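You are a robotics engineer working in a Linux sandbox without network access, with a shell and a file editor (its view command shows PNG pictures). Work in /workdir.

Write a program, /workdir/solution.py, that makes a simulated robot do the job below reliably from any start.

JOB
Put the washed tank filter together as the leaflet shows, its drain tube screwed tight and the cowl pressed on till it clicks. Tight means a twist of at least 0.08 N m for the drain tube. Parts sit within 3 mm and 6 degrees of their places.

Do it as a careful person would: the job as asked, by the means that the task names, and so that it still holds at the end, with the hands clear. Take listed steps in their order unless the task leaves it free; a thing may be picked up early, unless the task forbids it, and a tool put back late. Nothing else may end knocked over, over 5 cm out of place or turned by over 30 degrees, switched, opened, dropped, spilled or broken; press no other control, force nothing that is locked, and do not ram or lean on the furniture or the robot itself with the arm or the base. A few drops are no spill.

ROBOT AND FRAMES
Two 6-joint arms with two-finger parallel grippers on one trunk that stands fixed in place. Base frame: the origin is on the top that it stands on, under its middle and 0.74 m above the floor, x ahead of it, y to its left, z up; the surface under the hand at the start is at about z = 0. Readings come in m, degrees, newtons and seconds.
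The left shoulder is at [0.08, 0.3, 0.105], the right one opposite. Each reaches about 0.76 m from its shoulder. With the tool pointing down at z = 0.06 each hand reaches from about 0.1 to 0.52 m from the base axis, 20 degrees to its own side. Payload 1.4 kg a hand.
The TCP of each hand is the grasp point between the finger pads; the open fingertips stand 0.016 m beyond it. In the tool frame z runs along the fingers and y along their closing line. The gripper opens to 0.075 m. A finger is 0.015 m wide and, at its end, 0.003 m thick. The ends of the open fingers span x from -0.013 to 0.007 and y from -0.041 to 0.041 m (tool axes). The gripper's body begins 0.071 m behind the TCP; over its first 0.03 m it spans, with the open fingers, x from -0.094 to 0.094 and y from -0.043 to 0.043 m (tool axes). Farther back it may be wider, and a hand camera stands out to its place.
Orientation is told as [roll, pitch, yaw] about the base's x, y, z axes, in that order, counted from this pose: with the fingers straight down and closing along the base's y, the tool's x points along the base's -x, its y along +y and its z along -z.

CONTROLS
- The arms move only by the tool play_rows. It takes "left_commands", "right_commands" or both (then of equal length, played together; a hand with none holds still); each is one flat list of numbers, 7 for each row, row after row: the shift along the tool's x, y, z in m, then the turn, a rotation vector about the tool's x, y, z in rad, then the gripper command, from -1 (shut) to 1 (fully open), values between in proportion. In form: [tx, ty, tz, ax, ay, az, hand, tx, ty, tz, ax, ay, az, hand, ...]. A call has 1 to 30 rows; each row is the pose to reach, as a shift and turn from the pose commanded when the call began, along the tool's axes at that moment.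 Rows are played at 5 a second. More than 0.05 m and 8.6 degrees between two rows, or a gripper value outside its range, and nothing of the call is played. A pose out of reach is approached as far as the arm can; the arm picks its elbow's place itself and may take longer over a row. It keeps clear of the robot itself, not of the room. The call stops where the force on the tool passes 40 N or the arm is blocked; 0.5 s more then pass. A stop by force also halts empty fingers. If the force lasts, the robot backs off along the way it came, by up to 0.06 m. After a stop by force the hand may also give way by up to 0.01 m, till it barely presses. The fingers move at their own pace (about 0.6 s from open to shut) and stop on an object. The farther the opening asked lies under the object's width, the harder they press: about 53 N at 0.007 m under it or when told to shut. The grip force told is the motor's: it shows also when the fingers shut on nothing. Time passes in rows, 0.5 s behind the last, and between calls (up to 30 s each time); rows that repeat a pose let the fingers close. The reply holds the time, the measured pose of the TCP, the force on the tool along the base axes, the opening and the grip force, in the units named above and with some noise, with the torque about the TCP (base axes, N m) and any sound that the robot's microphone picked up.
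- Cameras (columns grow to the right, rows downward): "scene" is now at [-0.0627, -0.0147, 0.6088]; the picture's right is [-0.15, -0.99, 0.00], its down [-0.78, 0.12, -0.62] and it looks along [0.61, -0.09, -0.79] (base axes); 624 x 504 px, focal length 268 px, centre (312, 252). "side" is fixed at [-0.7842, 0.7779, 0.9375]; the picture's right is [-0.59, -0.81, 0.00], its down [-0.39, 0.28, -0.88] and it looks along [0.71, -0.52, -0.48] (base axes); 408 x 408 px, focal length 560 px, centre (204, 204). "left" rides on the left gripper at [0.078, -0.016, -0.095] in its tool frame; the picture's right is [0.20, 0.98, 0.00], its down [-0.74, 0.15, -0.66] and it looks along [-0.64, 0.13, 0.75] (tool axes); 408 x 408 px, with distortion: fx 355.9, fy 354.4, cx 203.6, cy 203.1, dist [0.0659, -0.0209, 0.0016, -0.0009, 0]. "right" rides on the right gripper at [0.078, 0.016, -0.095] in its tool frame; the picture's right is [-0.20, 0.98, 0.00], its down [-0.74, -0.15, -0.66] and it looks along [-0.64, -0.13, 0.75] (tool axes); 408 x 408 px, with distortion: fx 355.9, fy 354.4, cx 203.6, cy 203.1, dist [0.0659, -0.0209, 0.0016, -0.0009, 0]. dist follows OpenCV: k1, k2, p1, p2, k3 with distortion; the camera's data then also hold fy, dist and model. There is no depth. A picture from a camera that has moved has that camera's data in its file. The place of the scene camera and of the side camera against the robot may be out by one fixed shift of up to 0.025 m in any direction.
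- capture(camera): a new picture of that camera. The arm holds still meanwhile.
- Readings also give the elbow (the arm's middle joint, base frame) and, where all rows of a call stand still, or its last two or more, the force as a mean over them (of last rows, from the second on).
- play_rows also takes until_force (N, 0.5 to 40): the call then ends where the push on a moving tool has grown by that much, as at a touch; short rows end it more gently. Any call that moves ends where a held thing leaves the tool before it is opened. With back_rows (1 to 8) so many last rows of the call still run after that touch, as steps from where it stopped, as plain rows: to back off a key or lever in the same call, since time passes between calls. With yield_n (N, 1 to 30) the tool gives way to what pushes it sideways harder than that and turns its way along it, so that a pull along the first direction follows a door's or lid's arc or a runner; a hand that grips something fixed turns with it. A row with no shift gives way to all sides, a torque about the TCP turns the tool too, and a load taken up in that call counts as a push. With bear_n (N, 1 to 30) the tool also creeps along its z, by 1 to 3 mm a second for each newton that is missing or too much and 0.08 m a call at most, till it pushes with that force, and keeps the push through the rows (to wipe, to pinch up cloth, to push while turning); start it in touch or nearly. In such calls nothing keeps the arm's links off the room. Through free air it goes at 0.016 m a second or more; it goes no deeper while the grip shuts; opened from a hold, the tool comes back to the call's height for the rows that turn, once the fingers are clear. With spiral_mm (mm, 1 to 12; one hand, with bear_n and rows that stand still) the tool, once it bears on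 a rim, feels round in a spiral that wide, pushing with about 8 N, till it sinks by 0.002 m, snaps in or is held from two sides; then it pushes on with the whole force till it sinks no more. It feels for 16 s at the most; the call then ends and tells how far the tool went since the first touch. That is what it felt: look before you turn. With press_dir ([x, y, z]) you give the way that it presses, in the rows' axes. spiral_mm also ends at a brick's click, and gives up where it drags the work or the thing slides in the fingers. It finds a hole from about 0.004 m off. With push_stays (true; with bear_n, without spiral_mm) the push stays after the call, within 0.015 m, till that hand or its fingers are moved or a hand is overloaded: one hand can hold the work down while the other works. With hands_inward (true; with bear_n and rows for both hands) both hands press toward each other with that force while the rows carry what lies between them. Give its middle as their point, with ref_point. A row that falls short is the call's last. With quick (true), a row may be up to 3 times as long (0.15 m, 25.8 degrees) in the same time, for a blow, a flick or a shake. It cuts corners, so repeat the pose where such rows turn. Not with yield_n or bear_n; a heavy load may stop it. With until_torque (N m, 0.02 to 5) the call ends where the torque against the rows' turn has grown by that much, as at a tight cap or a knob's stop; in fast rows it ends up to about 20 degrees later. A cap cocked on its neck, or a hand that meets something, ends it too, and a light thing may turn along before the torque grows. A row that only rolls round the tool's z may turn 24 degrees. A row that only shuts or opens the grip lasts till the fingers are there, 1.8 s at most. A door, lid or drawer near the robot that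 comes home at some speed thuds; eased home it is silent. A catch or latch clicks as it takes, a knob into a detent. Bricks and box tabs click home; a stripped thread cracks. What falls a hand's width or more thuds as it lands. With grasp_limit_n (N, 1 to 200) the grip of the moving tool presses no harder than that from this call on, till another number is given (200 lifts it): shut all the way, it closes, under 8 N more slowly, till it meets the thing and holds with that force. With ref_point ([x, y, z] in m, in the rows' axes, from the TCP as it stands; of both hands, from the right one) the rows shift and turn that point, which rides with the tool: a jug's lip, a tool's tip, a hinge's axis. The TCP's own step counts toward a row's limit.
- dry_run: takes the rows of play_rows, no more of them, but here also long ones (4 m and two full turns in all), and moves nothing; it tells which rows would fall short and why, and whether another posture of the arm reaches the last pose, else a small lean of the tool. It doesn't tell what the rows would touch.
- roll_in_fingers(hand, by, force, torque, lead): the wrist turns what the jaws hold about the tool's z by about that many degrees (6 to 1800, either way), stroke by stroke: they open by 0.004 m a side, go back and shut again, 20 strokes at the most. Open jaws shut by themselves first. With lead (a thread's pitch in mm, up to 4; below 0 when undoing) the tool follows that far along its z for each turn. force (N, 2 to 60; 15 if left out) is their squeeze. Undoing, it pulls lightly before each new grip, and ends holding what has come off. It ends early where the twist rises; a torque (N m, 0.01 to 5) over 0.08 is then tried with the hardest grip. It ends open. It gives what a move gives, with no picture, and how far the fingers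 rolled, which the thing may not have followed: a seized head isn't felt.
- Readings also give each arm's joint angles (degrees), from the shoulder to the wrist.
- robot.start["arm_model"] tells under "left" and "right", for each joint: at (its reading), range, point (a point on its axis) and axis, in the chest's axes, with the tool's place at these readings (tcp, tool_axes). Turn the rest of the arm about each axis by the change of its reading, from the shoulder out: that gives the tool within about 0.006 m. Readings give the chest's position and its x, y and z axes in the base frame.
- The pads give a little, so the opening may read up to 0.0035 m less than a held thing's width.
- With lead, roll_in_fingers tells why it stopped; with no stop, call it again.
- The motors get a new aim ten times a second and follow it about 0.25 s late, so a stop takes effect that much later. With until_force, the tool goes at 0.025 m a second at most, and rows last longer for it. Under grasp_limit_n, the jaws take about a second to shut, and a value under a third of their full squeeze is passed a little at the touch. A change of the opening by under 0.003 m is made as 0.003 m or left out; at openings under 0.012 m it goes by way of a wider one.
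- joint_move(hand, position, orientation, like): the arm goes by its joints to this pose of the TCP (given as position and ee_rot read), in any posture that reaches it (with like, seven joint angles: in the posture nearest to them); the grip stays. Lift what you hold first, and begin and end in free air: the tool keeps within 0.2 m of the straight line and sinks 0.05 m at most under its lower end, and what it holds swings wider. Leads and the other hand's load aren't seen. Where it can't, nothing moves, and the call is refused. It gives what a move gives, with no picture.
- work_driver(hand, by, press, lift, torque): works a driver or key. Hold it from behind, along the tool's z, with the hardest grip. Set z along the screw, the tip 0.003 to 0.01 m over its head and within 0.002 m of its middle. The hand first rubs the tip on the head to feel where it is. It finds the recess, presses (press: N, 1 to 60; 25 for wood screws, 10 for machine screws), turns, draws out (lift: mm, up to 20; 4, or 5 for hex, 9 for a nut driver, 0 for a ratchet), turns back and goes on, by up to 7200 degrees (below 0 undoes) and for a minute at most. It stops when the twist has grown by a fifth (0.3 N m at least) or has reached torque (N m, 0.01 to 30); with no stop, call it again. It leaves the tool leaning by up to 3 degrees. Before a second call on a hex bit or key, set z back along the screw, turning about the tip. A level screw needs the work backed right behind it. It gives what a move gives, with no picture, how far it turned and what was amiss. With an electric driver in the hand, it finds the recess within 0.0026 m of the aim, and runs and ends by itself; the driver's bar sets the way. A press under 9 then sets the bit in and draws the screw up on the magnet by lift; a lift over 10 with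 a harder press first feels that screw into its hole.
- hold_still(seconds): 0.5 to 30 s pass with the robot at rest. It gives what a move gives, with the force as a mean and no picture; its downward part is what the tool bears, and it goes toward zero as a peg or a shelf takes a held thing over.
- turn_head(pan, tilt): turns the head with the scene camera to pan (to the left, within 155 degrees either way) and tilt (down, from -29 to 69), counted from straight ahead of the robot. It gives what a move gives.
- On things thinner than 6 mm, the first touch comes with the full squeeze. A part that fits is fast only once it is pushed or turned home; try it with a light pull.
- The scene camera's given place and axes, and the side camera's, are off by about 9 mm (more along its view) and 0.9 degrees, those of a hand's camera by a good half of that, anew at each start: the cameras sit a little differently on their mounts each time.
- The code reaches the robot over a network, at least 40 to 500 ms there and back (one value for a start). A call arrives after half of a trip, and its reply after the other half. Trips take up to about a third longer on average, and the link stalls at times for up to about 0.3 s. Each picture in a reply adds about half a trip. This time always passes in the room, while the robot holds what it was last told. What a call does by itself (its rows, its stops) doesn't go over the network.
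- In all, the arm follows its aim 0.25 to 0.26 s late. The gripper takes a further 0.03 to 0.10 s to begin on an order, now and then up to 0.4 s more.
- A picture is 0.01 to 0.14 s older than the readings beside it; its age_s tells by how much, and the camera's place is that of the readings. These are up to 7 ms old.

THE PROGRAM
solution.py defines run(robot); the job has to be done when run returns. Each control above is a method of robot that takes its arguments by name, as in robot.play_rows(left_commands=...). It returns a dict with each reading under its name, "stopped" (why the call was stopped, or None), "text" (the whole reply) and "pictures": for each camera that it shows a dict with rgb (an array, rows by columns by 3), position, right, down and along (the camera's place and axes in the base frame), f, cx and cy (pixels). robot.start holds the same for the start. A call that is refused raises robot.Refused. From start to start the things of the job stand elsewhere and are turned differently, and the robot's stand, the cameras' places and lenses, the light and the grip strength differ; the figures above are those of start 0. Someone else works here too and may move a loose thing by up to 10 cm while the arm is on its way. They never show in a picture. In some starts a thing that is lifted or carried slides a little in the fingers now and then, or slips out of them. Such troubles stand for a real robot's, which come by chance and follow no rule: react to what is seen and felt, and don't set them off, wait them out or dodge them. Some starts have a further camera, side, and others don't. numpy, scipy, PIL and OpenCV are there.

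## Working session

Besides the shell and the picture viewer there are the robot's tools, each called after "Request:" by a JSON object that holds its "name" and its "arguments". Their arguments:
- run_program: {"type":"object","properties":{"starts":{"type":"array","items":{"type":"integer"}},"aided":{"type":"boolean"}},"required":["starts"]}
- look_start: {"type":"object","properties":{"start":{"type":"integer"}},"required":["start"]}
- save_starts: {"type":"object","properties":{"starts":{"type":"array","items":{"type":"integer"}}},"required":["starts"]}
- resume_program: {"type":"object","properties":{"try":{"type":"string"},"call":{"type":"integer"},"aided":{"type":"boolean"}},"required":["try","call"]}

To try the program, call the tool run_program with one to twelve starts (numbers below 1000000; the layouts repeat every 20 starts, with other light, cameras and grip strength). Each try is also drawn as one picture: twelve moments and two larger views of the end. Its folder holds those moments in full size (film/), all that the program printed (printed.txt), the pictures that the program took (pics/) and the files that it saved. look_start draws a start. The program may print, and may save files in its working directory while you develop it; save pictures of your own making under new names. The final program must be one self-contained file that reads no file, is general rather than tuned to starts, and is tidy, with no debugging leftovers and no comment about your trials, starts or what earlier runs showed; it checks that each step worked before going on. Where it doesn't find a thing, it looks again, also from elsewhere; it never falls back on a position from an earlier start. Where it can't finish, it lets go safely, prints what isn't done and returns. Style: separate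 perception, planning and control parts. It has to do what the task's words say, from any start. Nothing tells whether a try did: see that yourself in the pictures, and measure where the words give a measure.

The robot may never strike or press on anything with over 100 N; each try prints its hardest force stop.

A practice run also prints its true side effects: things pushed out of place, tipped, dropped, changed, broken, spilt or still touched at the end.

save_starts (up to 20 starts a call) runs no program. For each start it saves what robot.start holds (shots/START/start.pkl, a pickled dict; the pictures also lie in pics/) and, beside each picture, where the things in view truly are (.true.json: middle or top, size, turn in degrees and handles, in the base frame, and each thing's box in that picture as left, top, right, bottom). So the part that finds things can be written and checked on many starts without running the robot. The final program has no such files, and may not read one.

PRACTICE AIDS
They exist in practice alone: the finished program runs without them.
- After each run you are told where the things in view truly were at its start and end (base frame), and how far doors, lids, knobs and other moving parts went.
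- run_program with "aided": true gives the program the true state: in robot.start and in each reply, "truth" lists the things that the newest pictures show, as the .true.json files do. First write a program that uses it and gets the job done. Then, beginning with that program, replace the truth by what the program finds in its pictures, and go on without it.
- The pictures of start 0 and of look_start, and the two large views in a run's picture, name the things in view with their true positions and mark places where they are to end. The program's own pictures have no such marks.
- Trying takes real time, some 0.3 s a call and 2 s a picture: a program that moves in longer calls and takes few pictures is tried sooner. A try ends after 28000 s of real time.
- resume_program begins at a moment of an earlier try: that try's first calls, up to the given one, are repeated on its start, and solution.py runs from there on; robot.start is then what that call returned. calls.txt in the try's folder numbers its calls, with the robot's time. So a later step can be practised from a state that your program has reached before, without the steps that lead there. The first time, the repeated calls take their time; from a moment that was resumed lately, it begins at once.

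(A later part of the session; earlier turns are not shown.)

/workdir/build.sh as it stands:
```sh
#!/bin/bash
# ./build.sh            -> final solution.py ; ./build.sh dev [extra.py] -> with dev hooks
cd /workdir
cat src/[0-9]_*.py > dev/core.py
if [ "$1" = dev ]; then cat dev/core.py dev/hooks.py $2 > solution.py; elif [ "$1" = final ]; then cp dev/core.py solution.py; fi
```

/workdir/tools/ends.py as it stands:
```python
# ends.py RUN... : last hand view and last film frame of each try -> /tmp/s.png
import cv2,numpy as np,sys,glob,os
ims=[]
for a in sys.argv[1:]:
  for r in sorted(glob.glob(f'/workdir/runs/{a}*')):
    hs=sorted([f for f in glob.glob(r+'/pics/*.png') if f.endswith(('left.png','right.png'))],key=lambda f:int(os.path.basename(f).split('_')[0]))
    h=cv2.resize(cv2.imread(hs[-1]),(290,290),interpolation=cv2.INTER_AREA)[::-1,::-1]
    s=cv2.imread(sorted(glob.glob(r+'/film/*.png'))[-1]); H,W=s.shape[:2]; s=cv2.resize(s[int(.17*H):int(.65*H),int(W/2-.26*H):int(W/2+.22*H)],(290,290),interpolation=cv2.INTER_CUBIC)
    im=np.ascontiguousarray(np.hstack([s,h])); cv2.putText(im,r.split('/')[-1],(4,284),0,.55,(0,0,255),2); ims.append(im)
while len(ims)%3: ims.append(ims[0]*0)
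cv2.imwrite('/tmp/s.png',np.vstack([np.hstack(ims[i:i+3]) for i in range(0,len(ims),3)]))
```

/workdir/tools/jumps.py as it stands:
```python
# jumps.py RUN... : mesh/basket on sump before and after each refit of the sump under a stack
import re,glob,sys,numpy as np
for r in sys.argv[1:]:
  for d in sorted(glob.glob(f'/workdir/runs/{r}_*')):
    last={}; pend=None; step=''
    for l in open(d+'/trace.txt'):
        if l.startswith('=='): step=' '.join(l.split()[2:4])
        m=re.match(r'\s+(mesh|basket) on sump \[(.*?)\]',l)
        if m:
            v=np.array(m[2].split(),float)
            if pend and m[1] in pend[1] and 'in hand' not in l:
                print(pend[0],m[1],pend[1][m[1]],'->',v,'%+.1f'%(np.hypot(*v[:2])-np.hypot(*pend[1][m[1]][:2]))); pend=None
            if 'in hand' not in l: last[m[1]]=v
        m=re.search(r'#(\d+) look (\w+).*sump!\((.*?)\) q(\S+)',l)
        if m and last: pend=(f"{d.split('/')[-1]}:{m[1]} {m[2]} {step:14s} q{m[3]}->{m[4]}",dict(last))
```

```bash
cd /workdir && python tools/jumps.py 050; python tools/boss.py 050; python tools/ends.py 050; grep -n "Setback" -B22 -A12 runs/050_start319/trace.txt | cut -c1-230
```

```text
050_start159:168 right locate tube    q0.31->0.67 basket [-1.06  0.1  51.23] -> [-1.24  0.14 51.53] +0.2
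050_start356#171  ly r90   offers 5 basket [-1.03 -0.03] 1.0 mesh [-0.21 -0.34] 
0 1 ly 4 first 4 six 0
0 1 up 1 first 1 six 0
1 1.5 ly 5 first 4 six 0
1 1.5 up 1 first 1 six 0
1.5 2 ly 2 first 2 six 0
1.5 2 up 0 first 0 six 0
2 9 ly 0 first 0 six 0
2 9 up 0 first 0 six 0
271-       mesh on sump [ 0.51 -1.08 21.58] axis [0.24 0.67] 
272-       tube on sump [-0.88  1.37 45.3 ] axis [0.29 0.05] in hand [104.43  -0.19  46.14] axis [-0.94  0.   -0.34]
273-  #203 look left corr [-0.05  0.15 -0.22]: basket q0.64 n194 s2 | tube q0.76 n127 s1
274-       basket on sump [ 0.18  0.39 51.64] axis [ 0.28 -0.05] 
275-       tube on sump [-0.54  1.36 45.13] axis [0.16 0.08] in hand [104.29  -0.04  46.37] axis [-0.94  0.   -0.34]
276-== #203 enter tube  (516s)
277-  #204 left move(1) at [338.3  132.32 146.49] miss [ 0.95  0.64 -0.61 -0.02  0.07  0.08] F [-1.6, -0.9, -5.9] Tz 0.06 gap 28.7 30.9
278-  #205 look right corr [0.15 0.12 0.04]: basket q0.69 n116 s1 | sump q0.44 n158 s0 | board q0.83 n63 s0 | mesh q0.79 n59 s0 | tube q0.65 n57 s0
279-       basket on sump [ 0.09  0.38 51.61] axis [ 0.3  -0.04] 
280-       mesh on sump [ 0.48 -1.07 21.59] axis [0.25 0.66] 
281-       tube on sump [-0.65  1.44 32.01] axis [ 0.15 -0.02] in hand [104.32  -0.04  46.32] axis [-0.94  0.   -0.34]
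282-  #206 look left corr [-0.32 -0.26 -1.05]: basket!(0.43) q0.56 n255 s4 | tube q0.74 n107 s0
283-       basket on sump [-0.23  0.67 51.1 ] axis [-2.27  1.34] 
284-       tube on sump [-1.44  1.3  30.92] axis [ 0.38 -0.08] in hand [104.3   -0.04  46.38] axis [-0.94  0.   -0.34]
285-  #209 left settle(3) at [337.29 131.35 144.64] miss [-0.08 -0.35  0.02  0.02  0.13  0.02] F [-1.0, 0.8, -2.1] Tz 0.01 gap 28.7 31.1
286-  #210 look right corr [-0.31 -0.86 -0.84]: basket!(0.61) q0.72 n115 s2 | sump q0.49 n155 s2 | board!(0.18) q0.87 n63 s1 | mesh!(0.44) q0.81 n57 s2 | tube q0.60 n55 s2
287-       basket on sump [ 0.94 -0.55 49.32] axis [-0.36 -0.01] 
288-       mesh on sump [ 0.97 -2.51 20.72] axis [-0.6  -0.23] 
289-       tube on sump [-1.18 -0.14 29.1 ] axis [ 0.32 -0.23] in hand [104.28  -0.04  46.42] axis [-0.94 -0.   -0.34]
290-  #211 look left corr [ 0.77  0.69 -0.36]: basket!(0.33) q0.57 n276 s4 | tube q0.75 n105 s0
291-       basket on sump [ 0.21 -0.47 50.21] axis [-1.54  0.69] 
292-       tube on sump [ 6.75 -1.46 28.71] axis [ 0.32 -0.31] in hand [104.28  -0.03  46.47] axis [-0.94 -0.   -0.34]
293:Setback: something holds the left hand back
294-== #214 recover   (537s)
295-  #215 left move(1) at [330.73 134.28 233.32] miss [-1.08  0.52 -3.89  0.44  0.72 -0.3 ] F [-0.8, 1.2, -2.0] Tz -0.03 gap 28.7 31.0
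296-  #216 right open(1) at [248.67 -25.24 175.41]  F [0.4, 0.8, -0.5] Tz -0.04 gap 75.1 0.0
297-  #217 right move(1) at [227.64 -51.15 219.34] miss [-0.62  1.12  0.6   0.7  -0.25  0.21] F [-0.1, 0.6, 0.5] Tz -0.01 gap 75.1 0.0
298-  #219 left travel(2) at [257.06 341.03 191.98] miss [ 1.33 -0.66  1.98 -0.31 -0.67  0.08] F [0.4, -1.2, -0.1] Tz 0.06 gap 28.7 30.9
299-  #220 right travel(1) at [ 255.82 -341.98  189.71] miss [ 0.09 -0.5  -0.29 -0.19  0.19  0.5 ] F [1.6, -1.7, 2.3] Tz 0.01 gap 75.1 0.0
300-  #221 look scene corr None: board q0.91 n118 s10 | basket!(0.52) q0.82 n93 s6 | sump q0.54 n114 s3 | cowl q0.84 n44 s0 | mesh q0.44 n38 s1
301-  #222 right travel(1) at [ 281.87 -128.8   153.3 ] miss [-0.38  0.15  1.4   0.25 -0.15 -0.23] F [-1.5, -1.5, -1.3] Tz 0.02 gap 75.1 0.1
302-  #223 look right corr [-2.12 -0.7   3.55]: board q0.92 n172 s11 | cowl q0.89 n83 s10 | sump q0.36 n35 s1
303-       tube on sump [-157.32  199.11  104.72] axis [39.31  8.4 ] in hand [104.29  -0.05  46.46] axis [-0.94  0.   -0.34]
304-  #224 right travel(1) at [281.87  51.53 137.34] miss [ 0.09 -0.24 -0.42 -0.26  0.26  0.4 ] F [3.0, 5.3, 2.0] Tz 0.01 gap 75.1 0.1
305-  #225 look right corr [-3.55  1.64 -0.5 ]: basket q0.76 n186 s5 | sump q0.57 n221 s3 | mesh!(0.32) q0.68 n75 s5
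```

View /tmp/s.png

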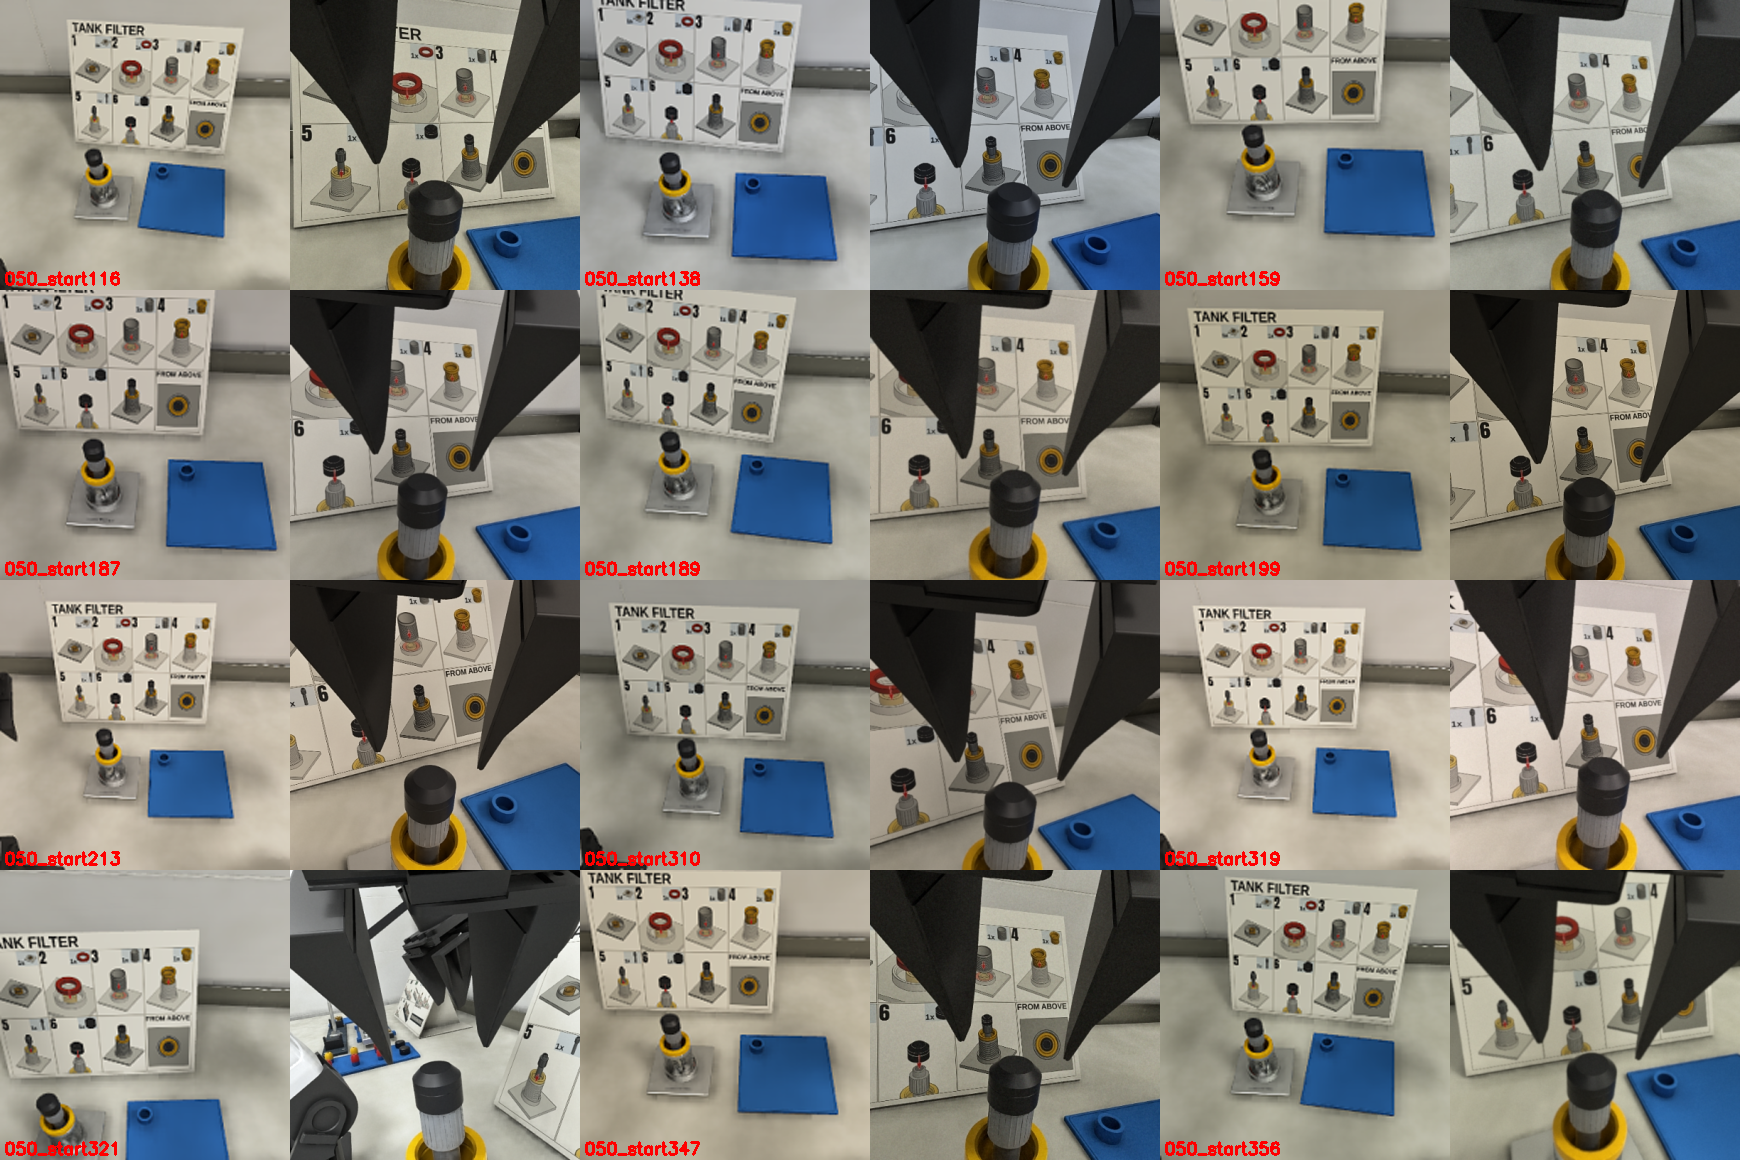

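```bash
cd /workdir && ./build.sh final && cp solution.py dev/final_051.py && diff dev/final_046.py solution.py; awk 'length>120' solution.py | wc -l; python -m pyflakes solution.py 2>&1 | head
```

```text
1131c1131,1132
<             if wider and wider.quality > max(self.GOOD, quality + (0.2 if name == "sump" else 0.1)):
---
>             least = self.CLEAR if name == "sump" and pinned else self.GOOD
>             if wider and wider.quality > max(least, quality + (0.2 if name == "sump" else 0.1)):
0
python3.13: No module named pyflakes
```

Request:
{"name": "run_program", "arguments": {"starts": [400,401,402,403,404,405,406,407,408,409,410,411]}}

```text
start 400: the program ran to its end; ended at 653 s after 353 calls; force stops 0; side effects: none; picture: runs/051_start400/film.png
truly, at the start (base frame, m): 
truly, at the end (base frame, m): 
Setback: the basket is not where it was
The tube is down and bears a twist of 0.28 N m.
The tank filter is together.

start 401: the program ran to its end; ended at 591 s after 339 calls; force stops 0; side effects: none; picture: runs/051_start401/film.png
truly, at the start (base frame, m): 
truly, at the end (base frame, m): 
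The tube is down and bears a twist of 0.16 N m.
The tank filter is together.

start 402: the program ran to its end; ended at 545 s after 312 calls; force stops 0; side effects: none; picture: runs/051_start402/film.png
truly, at the start (base frame, m): 
truly, at the end (base frame, m): 
Setback: the basket is not where it was
The tube is down and bears a twist of 0.39 N m.
The tank filter is together.

start 403: the program ran to its end; ended at 543 s after 327 calls; force stops 0; side effects: none; picture: runs/051_start403/film.png
truly, at the start (base frame, m): 
truly, at the end (base frame, m): 
Setback: the seal is not where it was
The tube is down and bears a twist of 0.32 N m.
The tank filter is together.

start 404: the program ran to its end; ended at 562 s after 324 calls; force stops 0; side effects: none; picture: runs/051_start404/film.png
truly, at the start (base frame, m): 
truly, at the end (base frame, m): 
Setback: the part slipped out of the fingers
The tube is down and bears a twist of 0.25 N m.
The tank filter is together.

start 405: the program ran to its end; ended at 467 s after 276 calls; force stops 0; side effects: none; picture: runs/051_start405/film.png
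truly, at the start (base frame, m): 
truly, at the end (base frame, m): 
The tube is down and bears a twist of 0.21 N m.
The tank filter is together.

start 406: the program ran to its end; ended at 560 s after 310 calls; force stops 0; side effects: none; picture: runs/051_start406/film.png
truly, at the start (base frame, m): 
truly, at the end (base frame, m): 
The tube is down and bears a twist of 0.31 N m.
The tank filter is together.

start 407: the program ran to its end; ended at 643 s after 347 calls; force stops 0; side effects: none; picture: runs/051_start407/film.png
truly, at the start (base frame, m): 
truly, at the end (base frame, m): 
Setback: the part slipped out of the fingers
The tube is down and bears a twist of 0.25 N m.
Setback: the cowl is not where it was
The tank filter is together.

start 408: the program ran to its end; ended at 605 s after 299 calls; force stops 0; side effects: none; picture: runs/051_start408/film.png
truly, at the start (base frame, m): 
truly, at the end (base frame, m): 
The tube is down and bears a twist of 0.38 N m.
The tank filter is together.

start 409: the program ran to its end; ended at 564 s after 336 calls; force stops 0; side effects: none; picture: runs/051_start409/film.png
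truly, at the start (base frame, m): 
truly, at the end (base frame, m): 
Setback: the basket is not where it was
The tube is down and bears a twist of 0.36 N m.
The tank filter is together.

start 410: the program ran to its end; ended at 625 s after 378 calls; force stops 0; side effects: none; picture: runs/051_start410/film.png
truly, at the start (base frame, m): 
truly, at the end (base frame, m): 
Setback: the mesh is not where it was
The tube is down and bears a twist of 0.27 N m.
The tank filter is together.

start 411: the program ran to its end; ended at 497 s after 312 calls; force stops 0; side effects: none; picture: runs/051_start411/film.png
truly, at the start (base frame, m): 
truly, at the end (base frame, m): 
The tube is down and bears a twist of 0.23 N m.
The tank filter is together.
```

```bash
cd /workdir && python tools/ends.py 051
```

```text
(no output)
```

View /tmp/s.png

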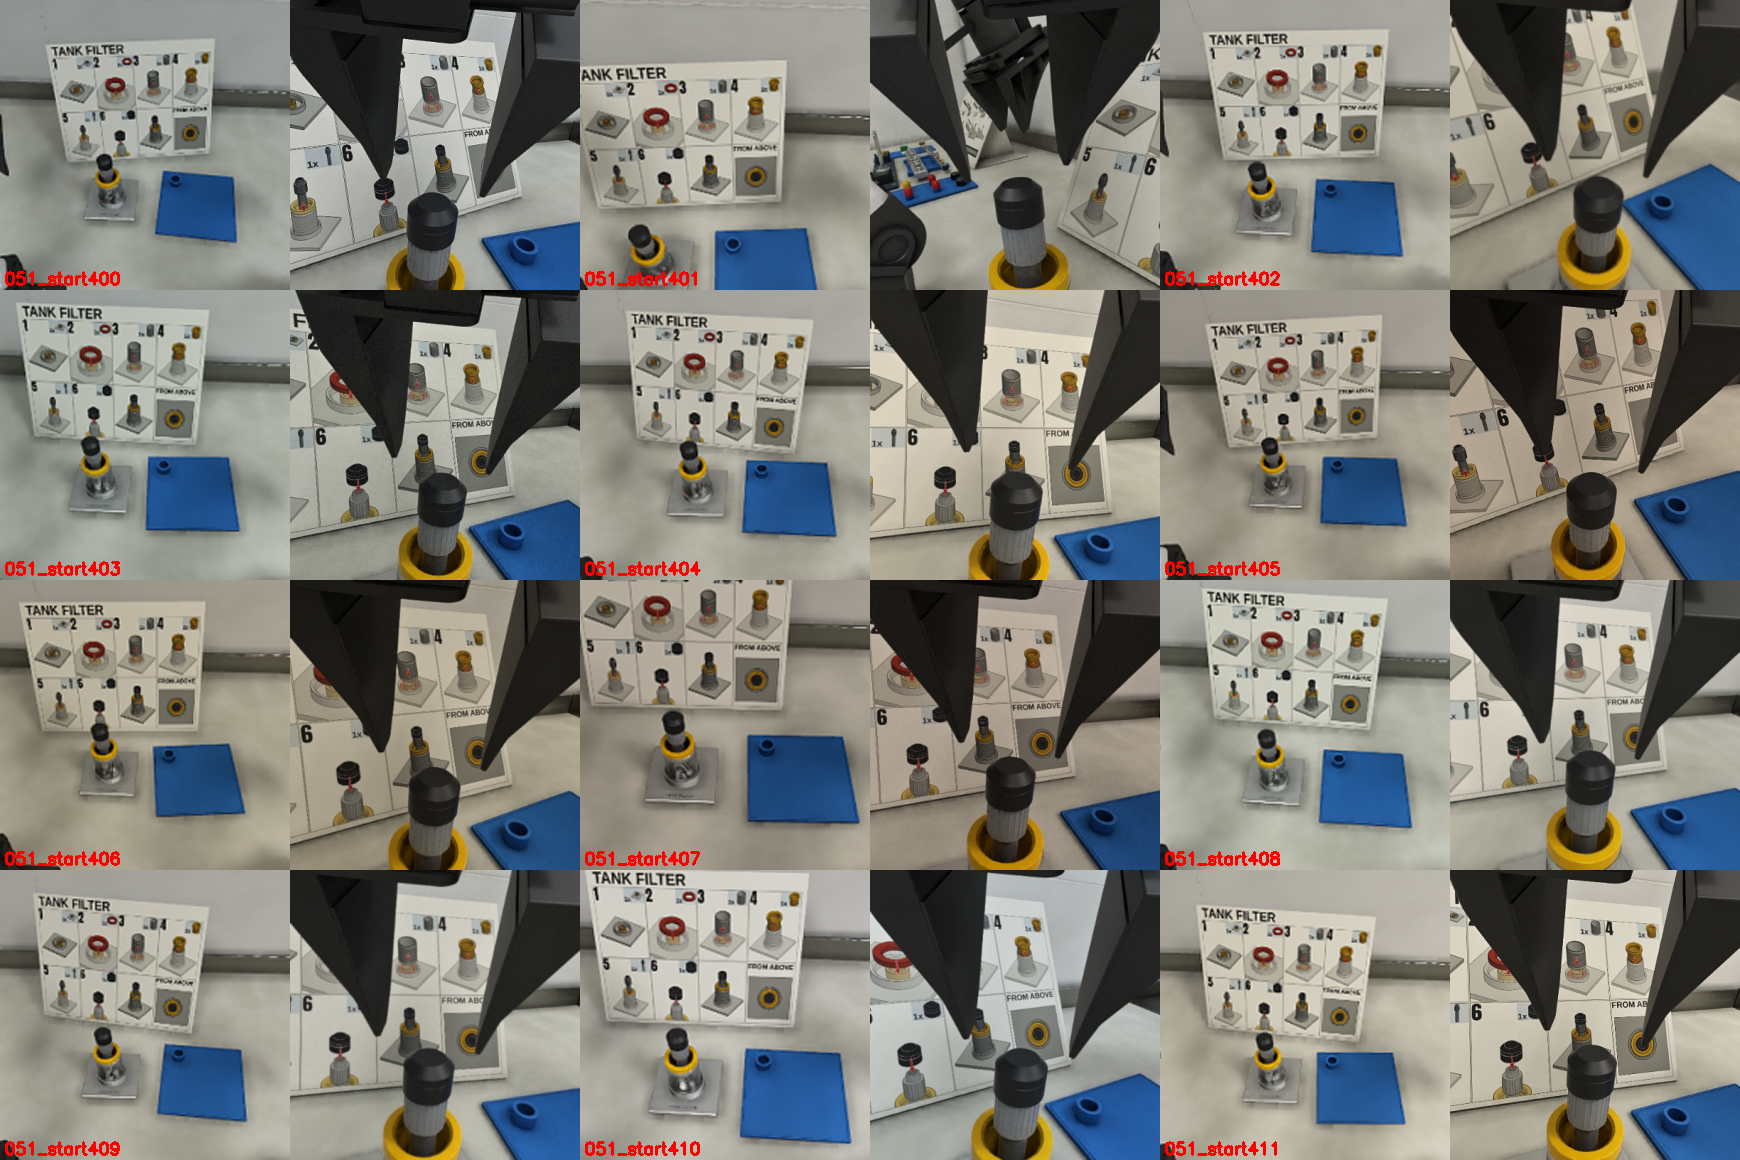

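Request:
{"name": "run_program", "arguments": {"starts": [412,413,414,415,416,417,418,419,433,436,438,439]}}

```text
start 412: the program ran to its end; ended at 565 s after 340 calls; force stops 0; side effects: none; picture: runs/052_start412/film.png
truly, at the start (base frame, m): 
truly, at the end (base frame, m): 
Setback: the basket is not where it was
The tube is down and bears a twist of 0.46 N m.
The tank filter is together.

start 413: the program ran to its end; ended at 669 s after 482 calls; force stops 0; side effects: none; picture: runs/052_start413/film.png
truly, at the start (base frame, m): 
truly, at the end (base frame, m): 
Setback: the tube doesn't go into its opening
The tube is down and bears a twist of 0.31 N m.
The tank filter is together.

start 414: the program ran to its end; ended at 682 s after 402 calls; force stops 0; side effects: none; picture: runs/052_start414/film.png
truly, at the start (base frame, m): 
truly, at the end (base frame, m): 
Setback: the part slipped out of the fingers
Setback: the fingers shut to 53 mm on a part of 49 mm
Setback: the left arm was at the end of its reach
The tube is down and bears a twist of 0.25 N m.
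The tank filter is together.

start 415: the program ran to its end; ended at 543 s after 332 calls; force stops 0; side effects: none; picture: runs/052_start415/film.png
truly, at the start (base frame, m): 
truly, at the end (base frame, m): 
Setback: the mesh is not where it was
The tube is down and bears a twist of 0.30 N m.
The tank filter is together.

start 416: the program ran to its end; ended at 489 s after 316 calls; force stops 0; side effects: none; picture: runs/052_start416/film.png
truly, at the start (base frame, m): 
truly, at the end (base frame, m): 
The tube is down and bears a twist of 0.24 N m.
The tank filter is together.

start 417: the program ran to its end; ended at 527 s after 300 calls; force stops 0; side effects: none; picture: runs/052_start417/film.png
truly, at the start (base frame, m): 
truly, at the end (base frame, m): 
The tube is down and bears a twist of 0.31 N m.
The tank filter is together.

start 418: the program ran to its end; ended at 636 s after 316 calls; force stops 0; side effects: none; picture: runs/052_start418/film.png
truly, at the start (base frame, m): 
truly, at the end (base frame, m): 
The tube is down and bears a twist of 0.38 N m.
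The tank filter is together.

start 419: the program ran to its end; ended at 646 s after 373 calls; force stops 0; side effects: none; picture: runs/052_start419/film.png
truly, at the start (base frame, m): 
truly, at the end (base frame, m): 
Setback: the part slipped out of the fingers
The tube is down and bears a twist of 0.29 N m.
The tank filter is together.

start 433: the program ran to its end; ended at 824 s after 583 calls; force stops 0; side effects: none; picture: runs/052_start433/film.png
truly, at the start (base frame, m): 
truly, at the end (base frame, m): 
Setback: the tube doesn't go into its opening
Setback: the tube doesn't go into its opening
The tube is down and bears a twist of 0.32 N m.
The tank filter is together.

start 436: the program ran to its end; ended at 569 s after 312 calls; force stops 0; side effects: none; picture: runs/052_start436/film.png
truly, at the start (base frame, m): 
truly, at the end (base frame, m): 
The tube is down and bears a twist of 0.15 N m.
The tank filter is together.

start 438: the program ran to its end; ended at 525 s after 319 calls; force stops 0; side effects: none; picture: runs/052_start438/film.png
truly, at the start (base frame, m): 
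truly, at the end (base frame, m): 
The tube is down and bears a twist of 0.28 N m.
The tank filter is together.

start 439: the program ran to its end; ended at 686 s after 351 calls; force stops 0; side effects: none; picture: runs/052_start439/film.png
truly, at the start (base frame, m): 
truly, at the end (base frame, m): 
Setback: the basket is not where it was
Setback: the tube can't be put in as it is held
The tube is down and bears a twist of 0.23 N m.
The tank filter is together.
```

```bash
cd /workdir && python tools/ends.py 052; md5sum solution.py dev/final_051.py; grep -il "thud\|crack" runs/051_*/calls.txt runs/052_*/calls.txt; head -c 900 runs/052_start414/calls.txt
```

```text
c0d99cb879a92c8b0cd919a021e4ad27  solution.py
c0d99cb879a92c8b0cd919a021e4ad27  dev/final_051.py
1 1.4 s turn_head
2 4.0 s play_rows
3 6.6 s play_rows
4 6.7 s capture
5 22.1 s capture
6 27.6 s play_rows
7 27.7 s capture
8 30.9 s play_rows
9 30.9 s capture
10 32.6 s play_rows
11 34.2 s play_rows
12 34.3 s capture
13 36.8 s play_rows
14 36.8 s capture
15 38.9 s play_rows
16 39.9 s play_rows
17 40.9 s play_rows
18 40.9 s capture
19 43.7 s play_rows
20 43.8 s capture
21 45.9 s play_rows
22 46.0 s capture
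23 48.6 s play_rows
24 50.8 s play_rows
25 50.9 s capture
26 51.2 s capture
27 53.4 s play_rows
28 53.4 s capture
29 54.8 s play_rows
30 55.8 s play_rows
31 55.9 s capture
32 60.5 s play_rows
33 60.6 s capture
34 62.1 s play_rows
35 64.0 s play_rows
36 65.2 s play_rows
37 65.3 s capture
38 67.0 s play_rows
39 69.2 s play_rows
40 69.2 s capture
41 70.9 s play_rows
42 72.3 s play_rows
43 72.3 s capture
44 74.0 s play_rows
45 74.1 s capture
46 75.4 s play_rows
47 76.4 s play_rows
48 77.9 s
```

View /tmp/s.png

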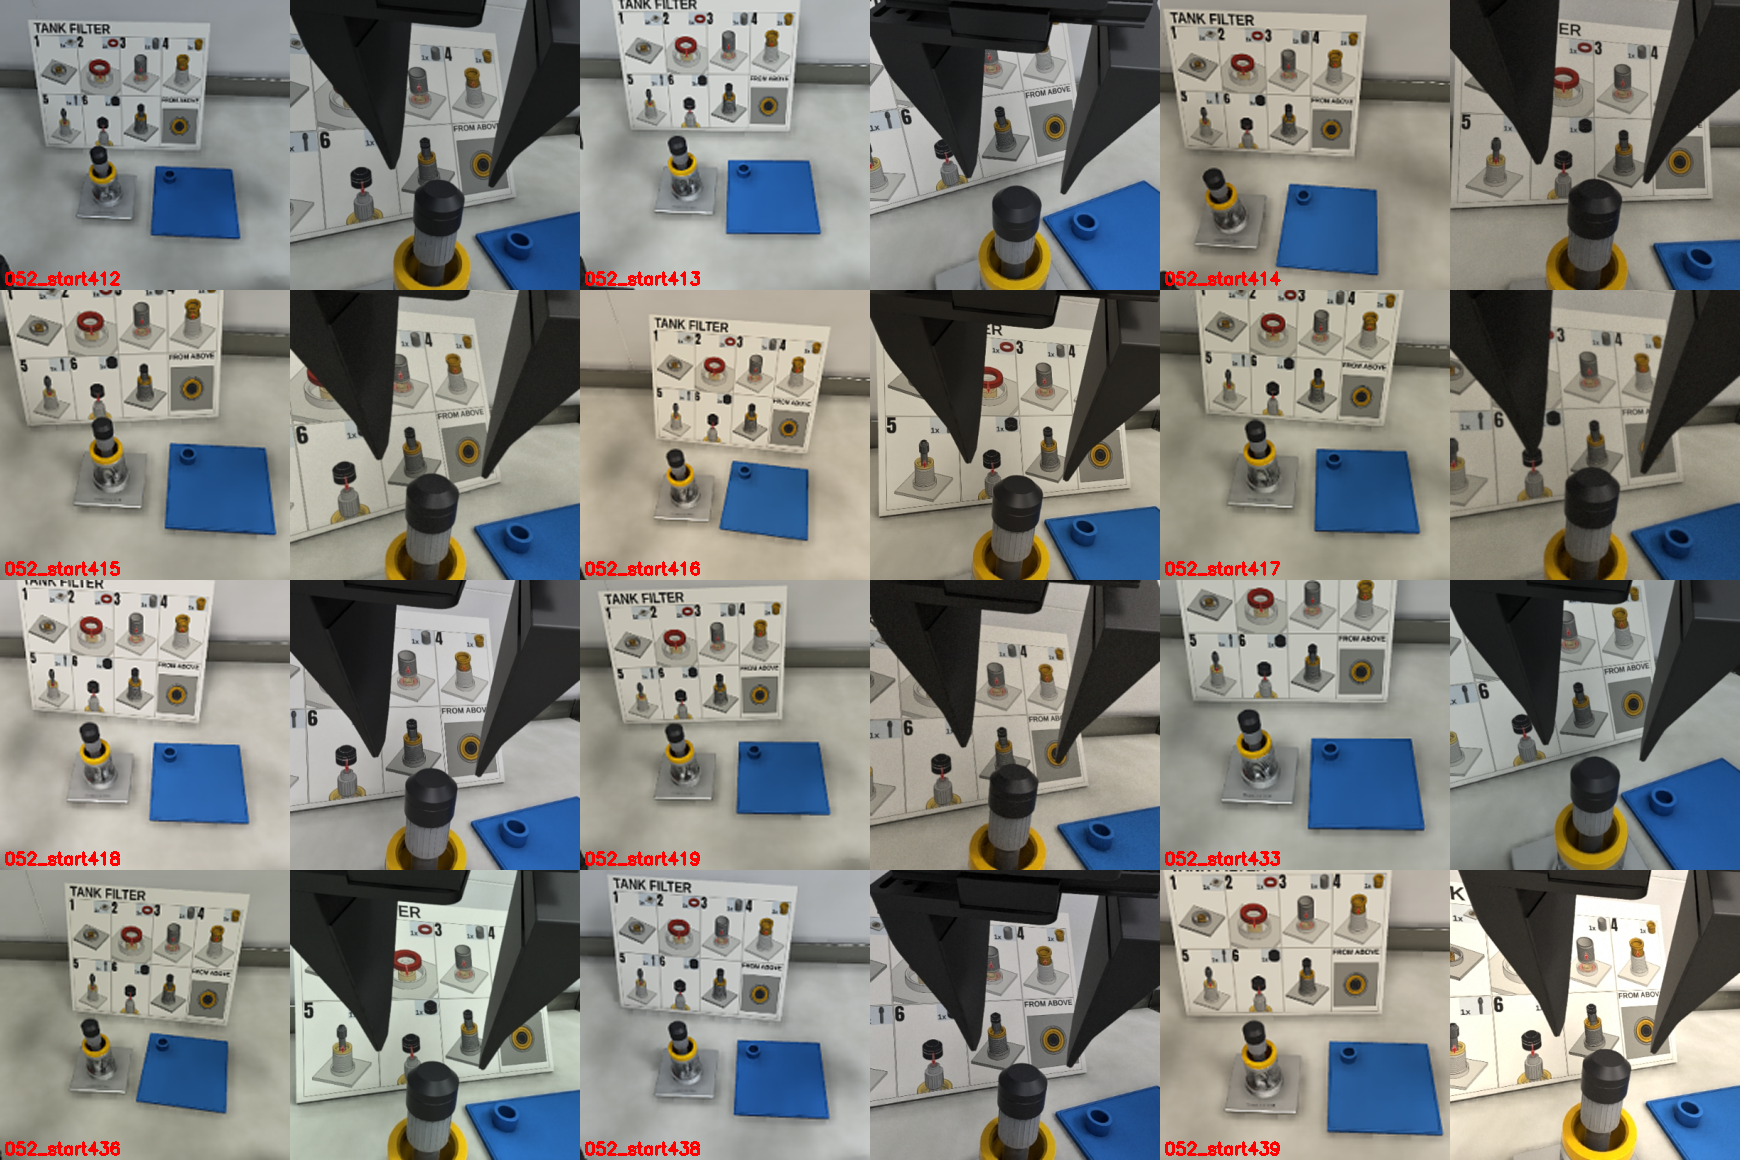

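View /workdir/runs/052_start414/film.png

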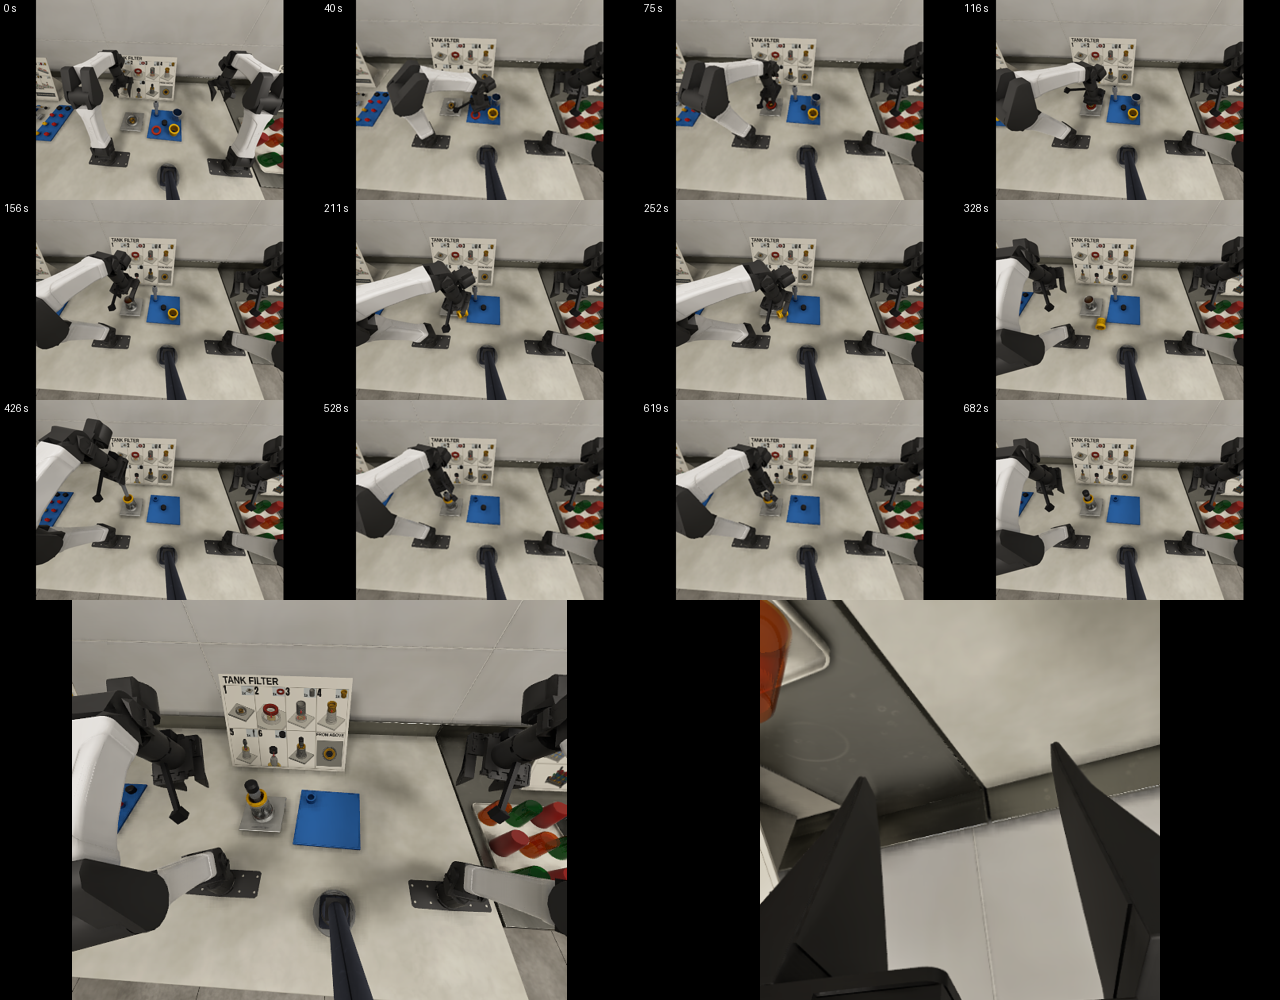

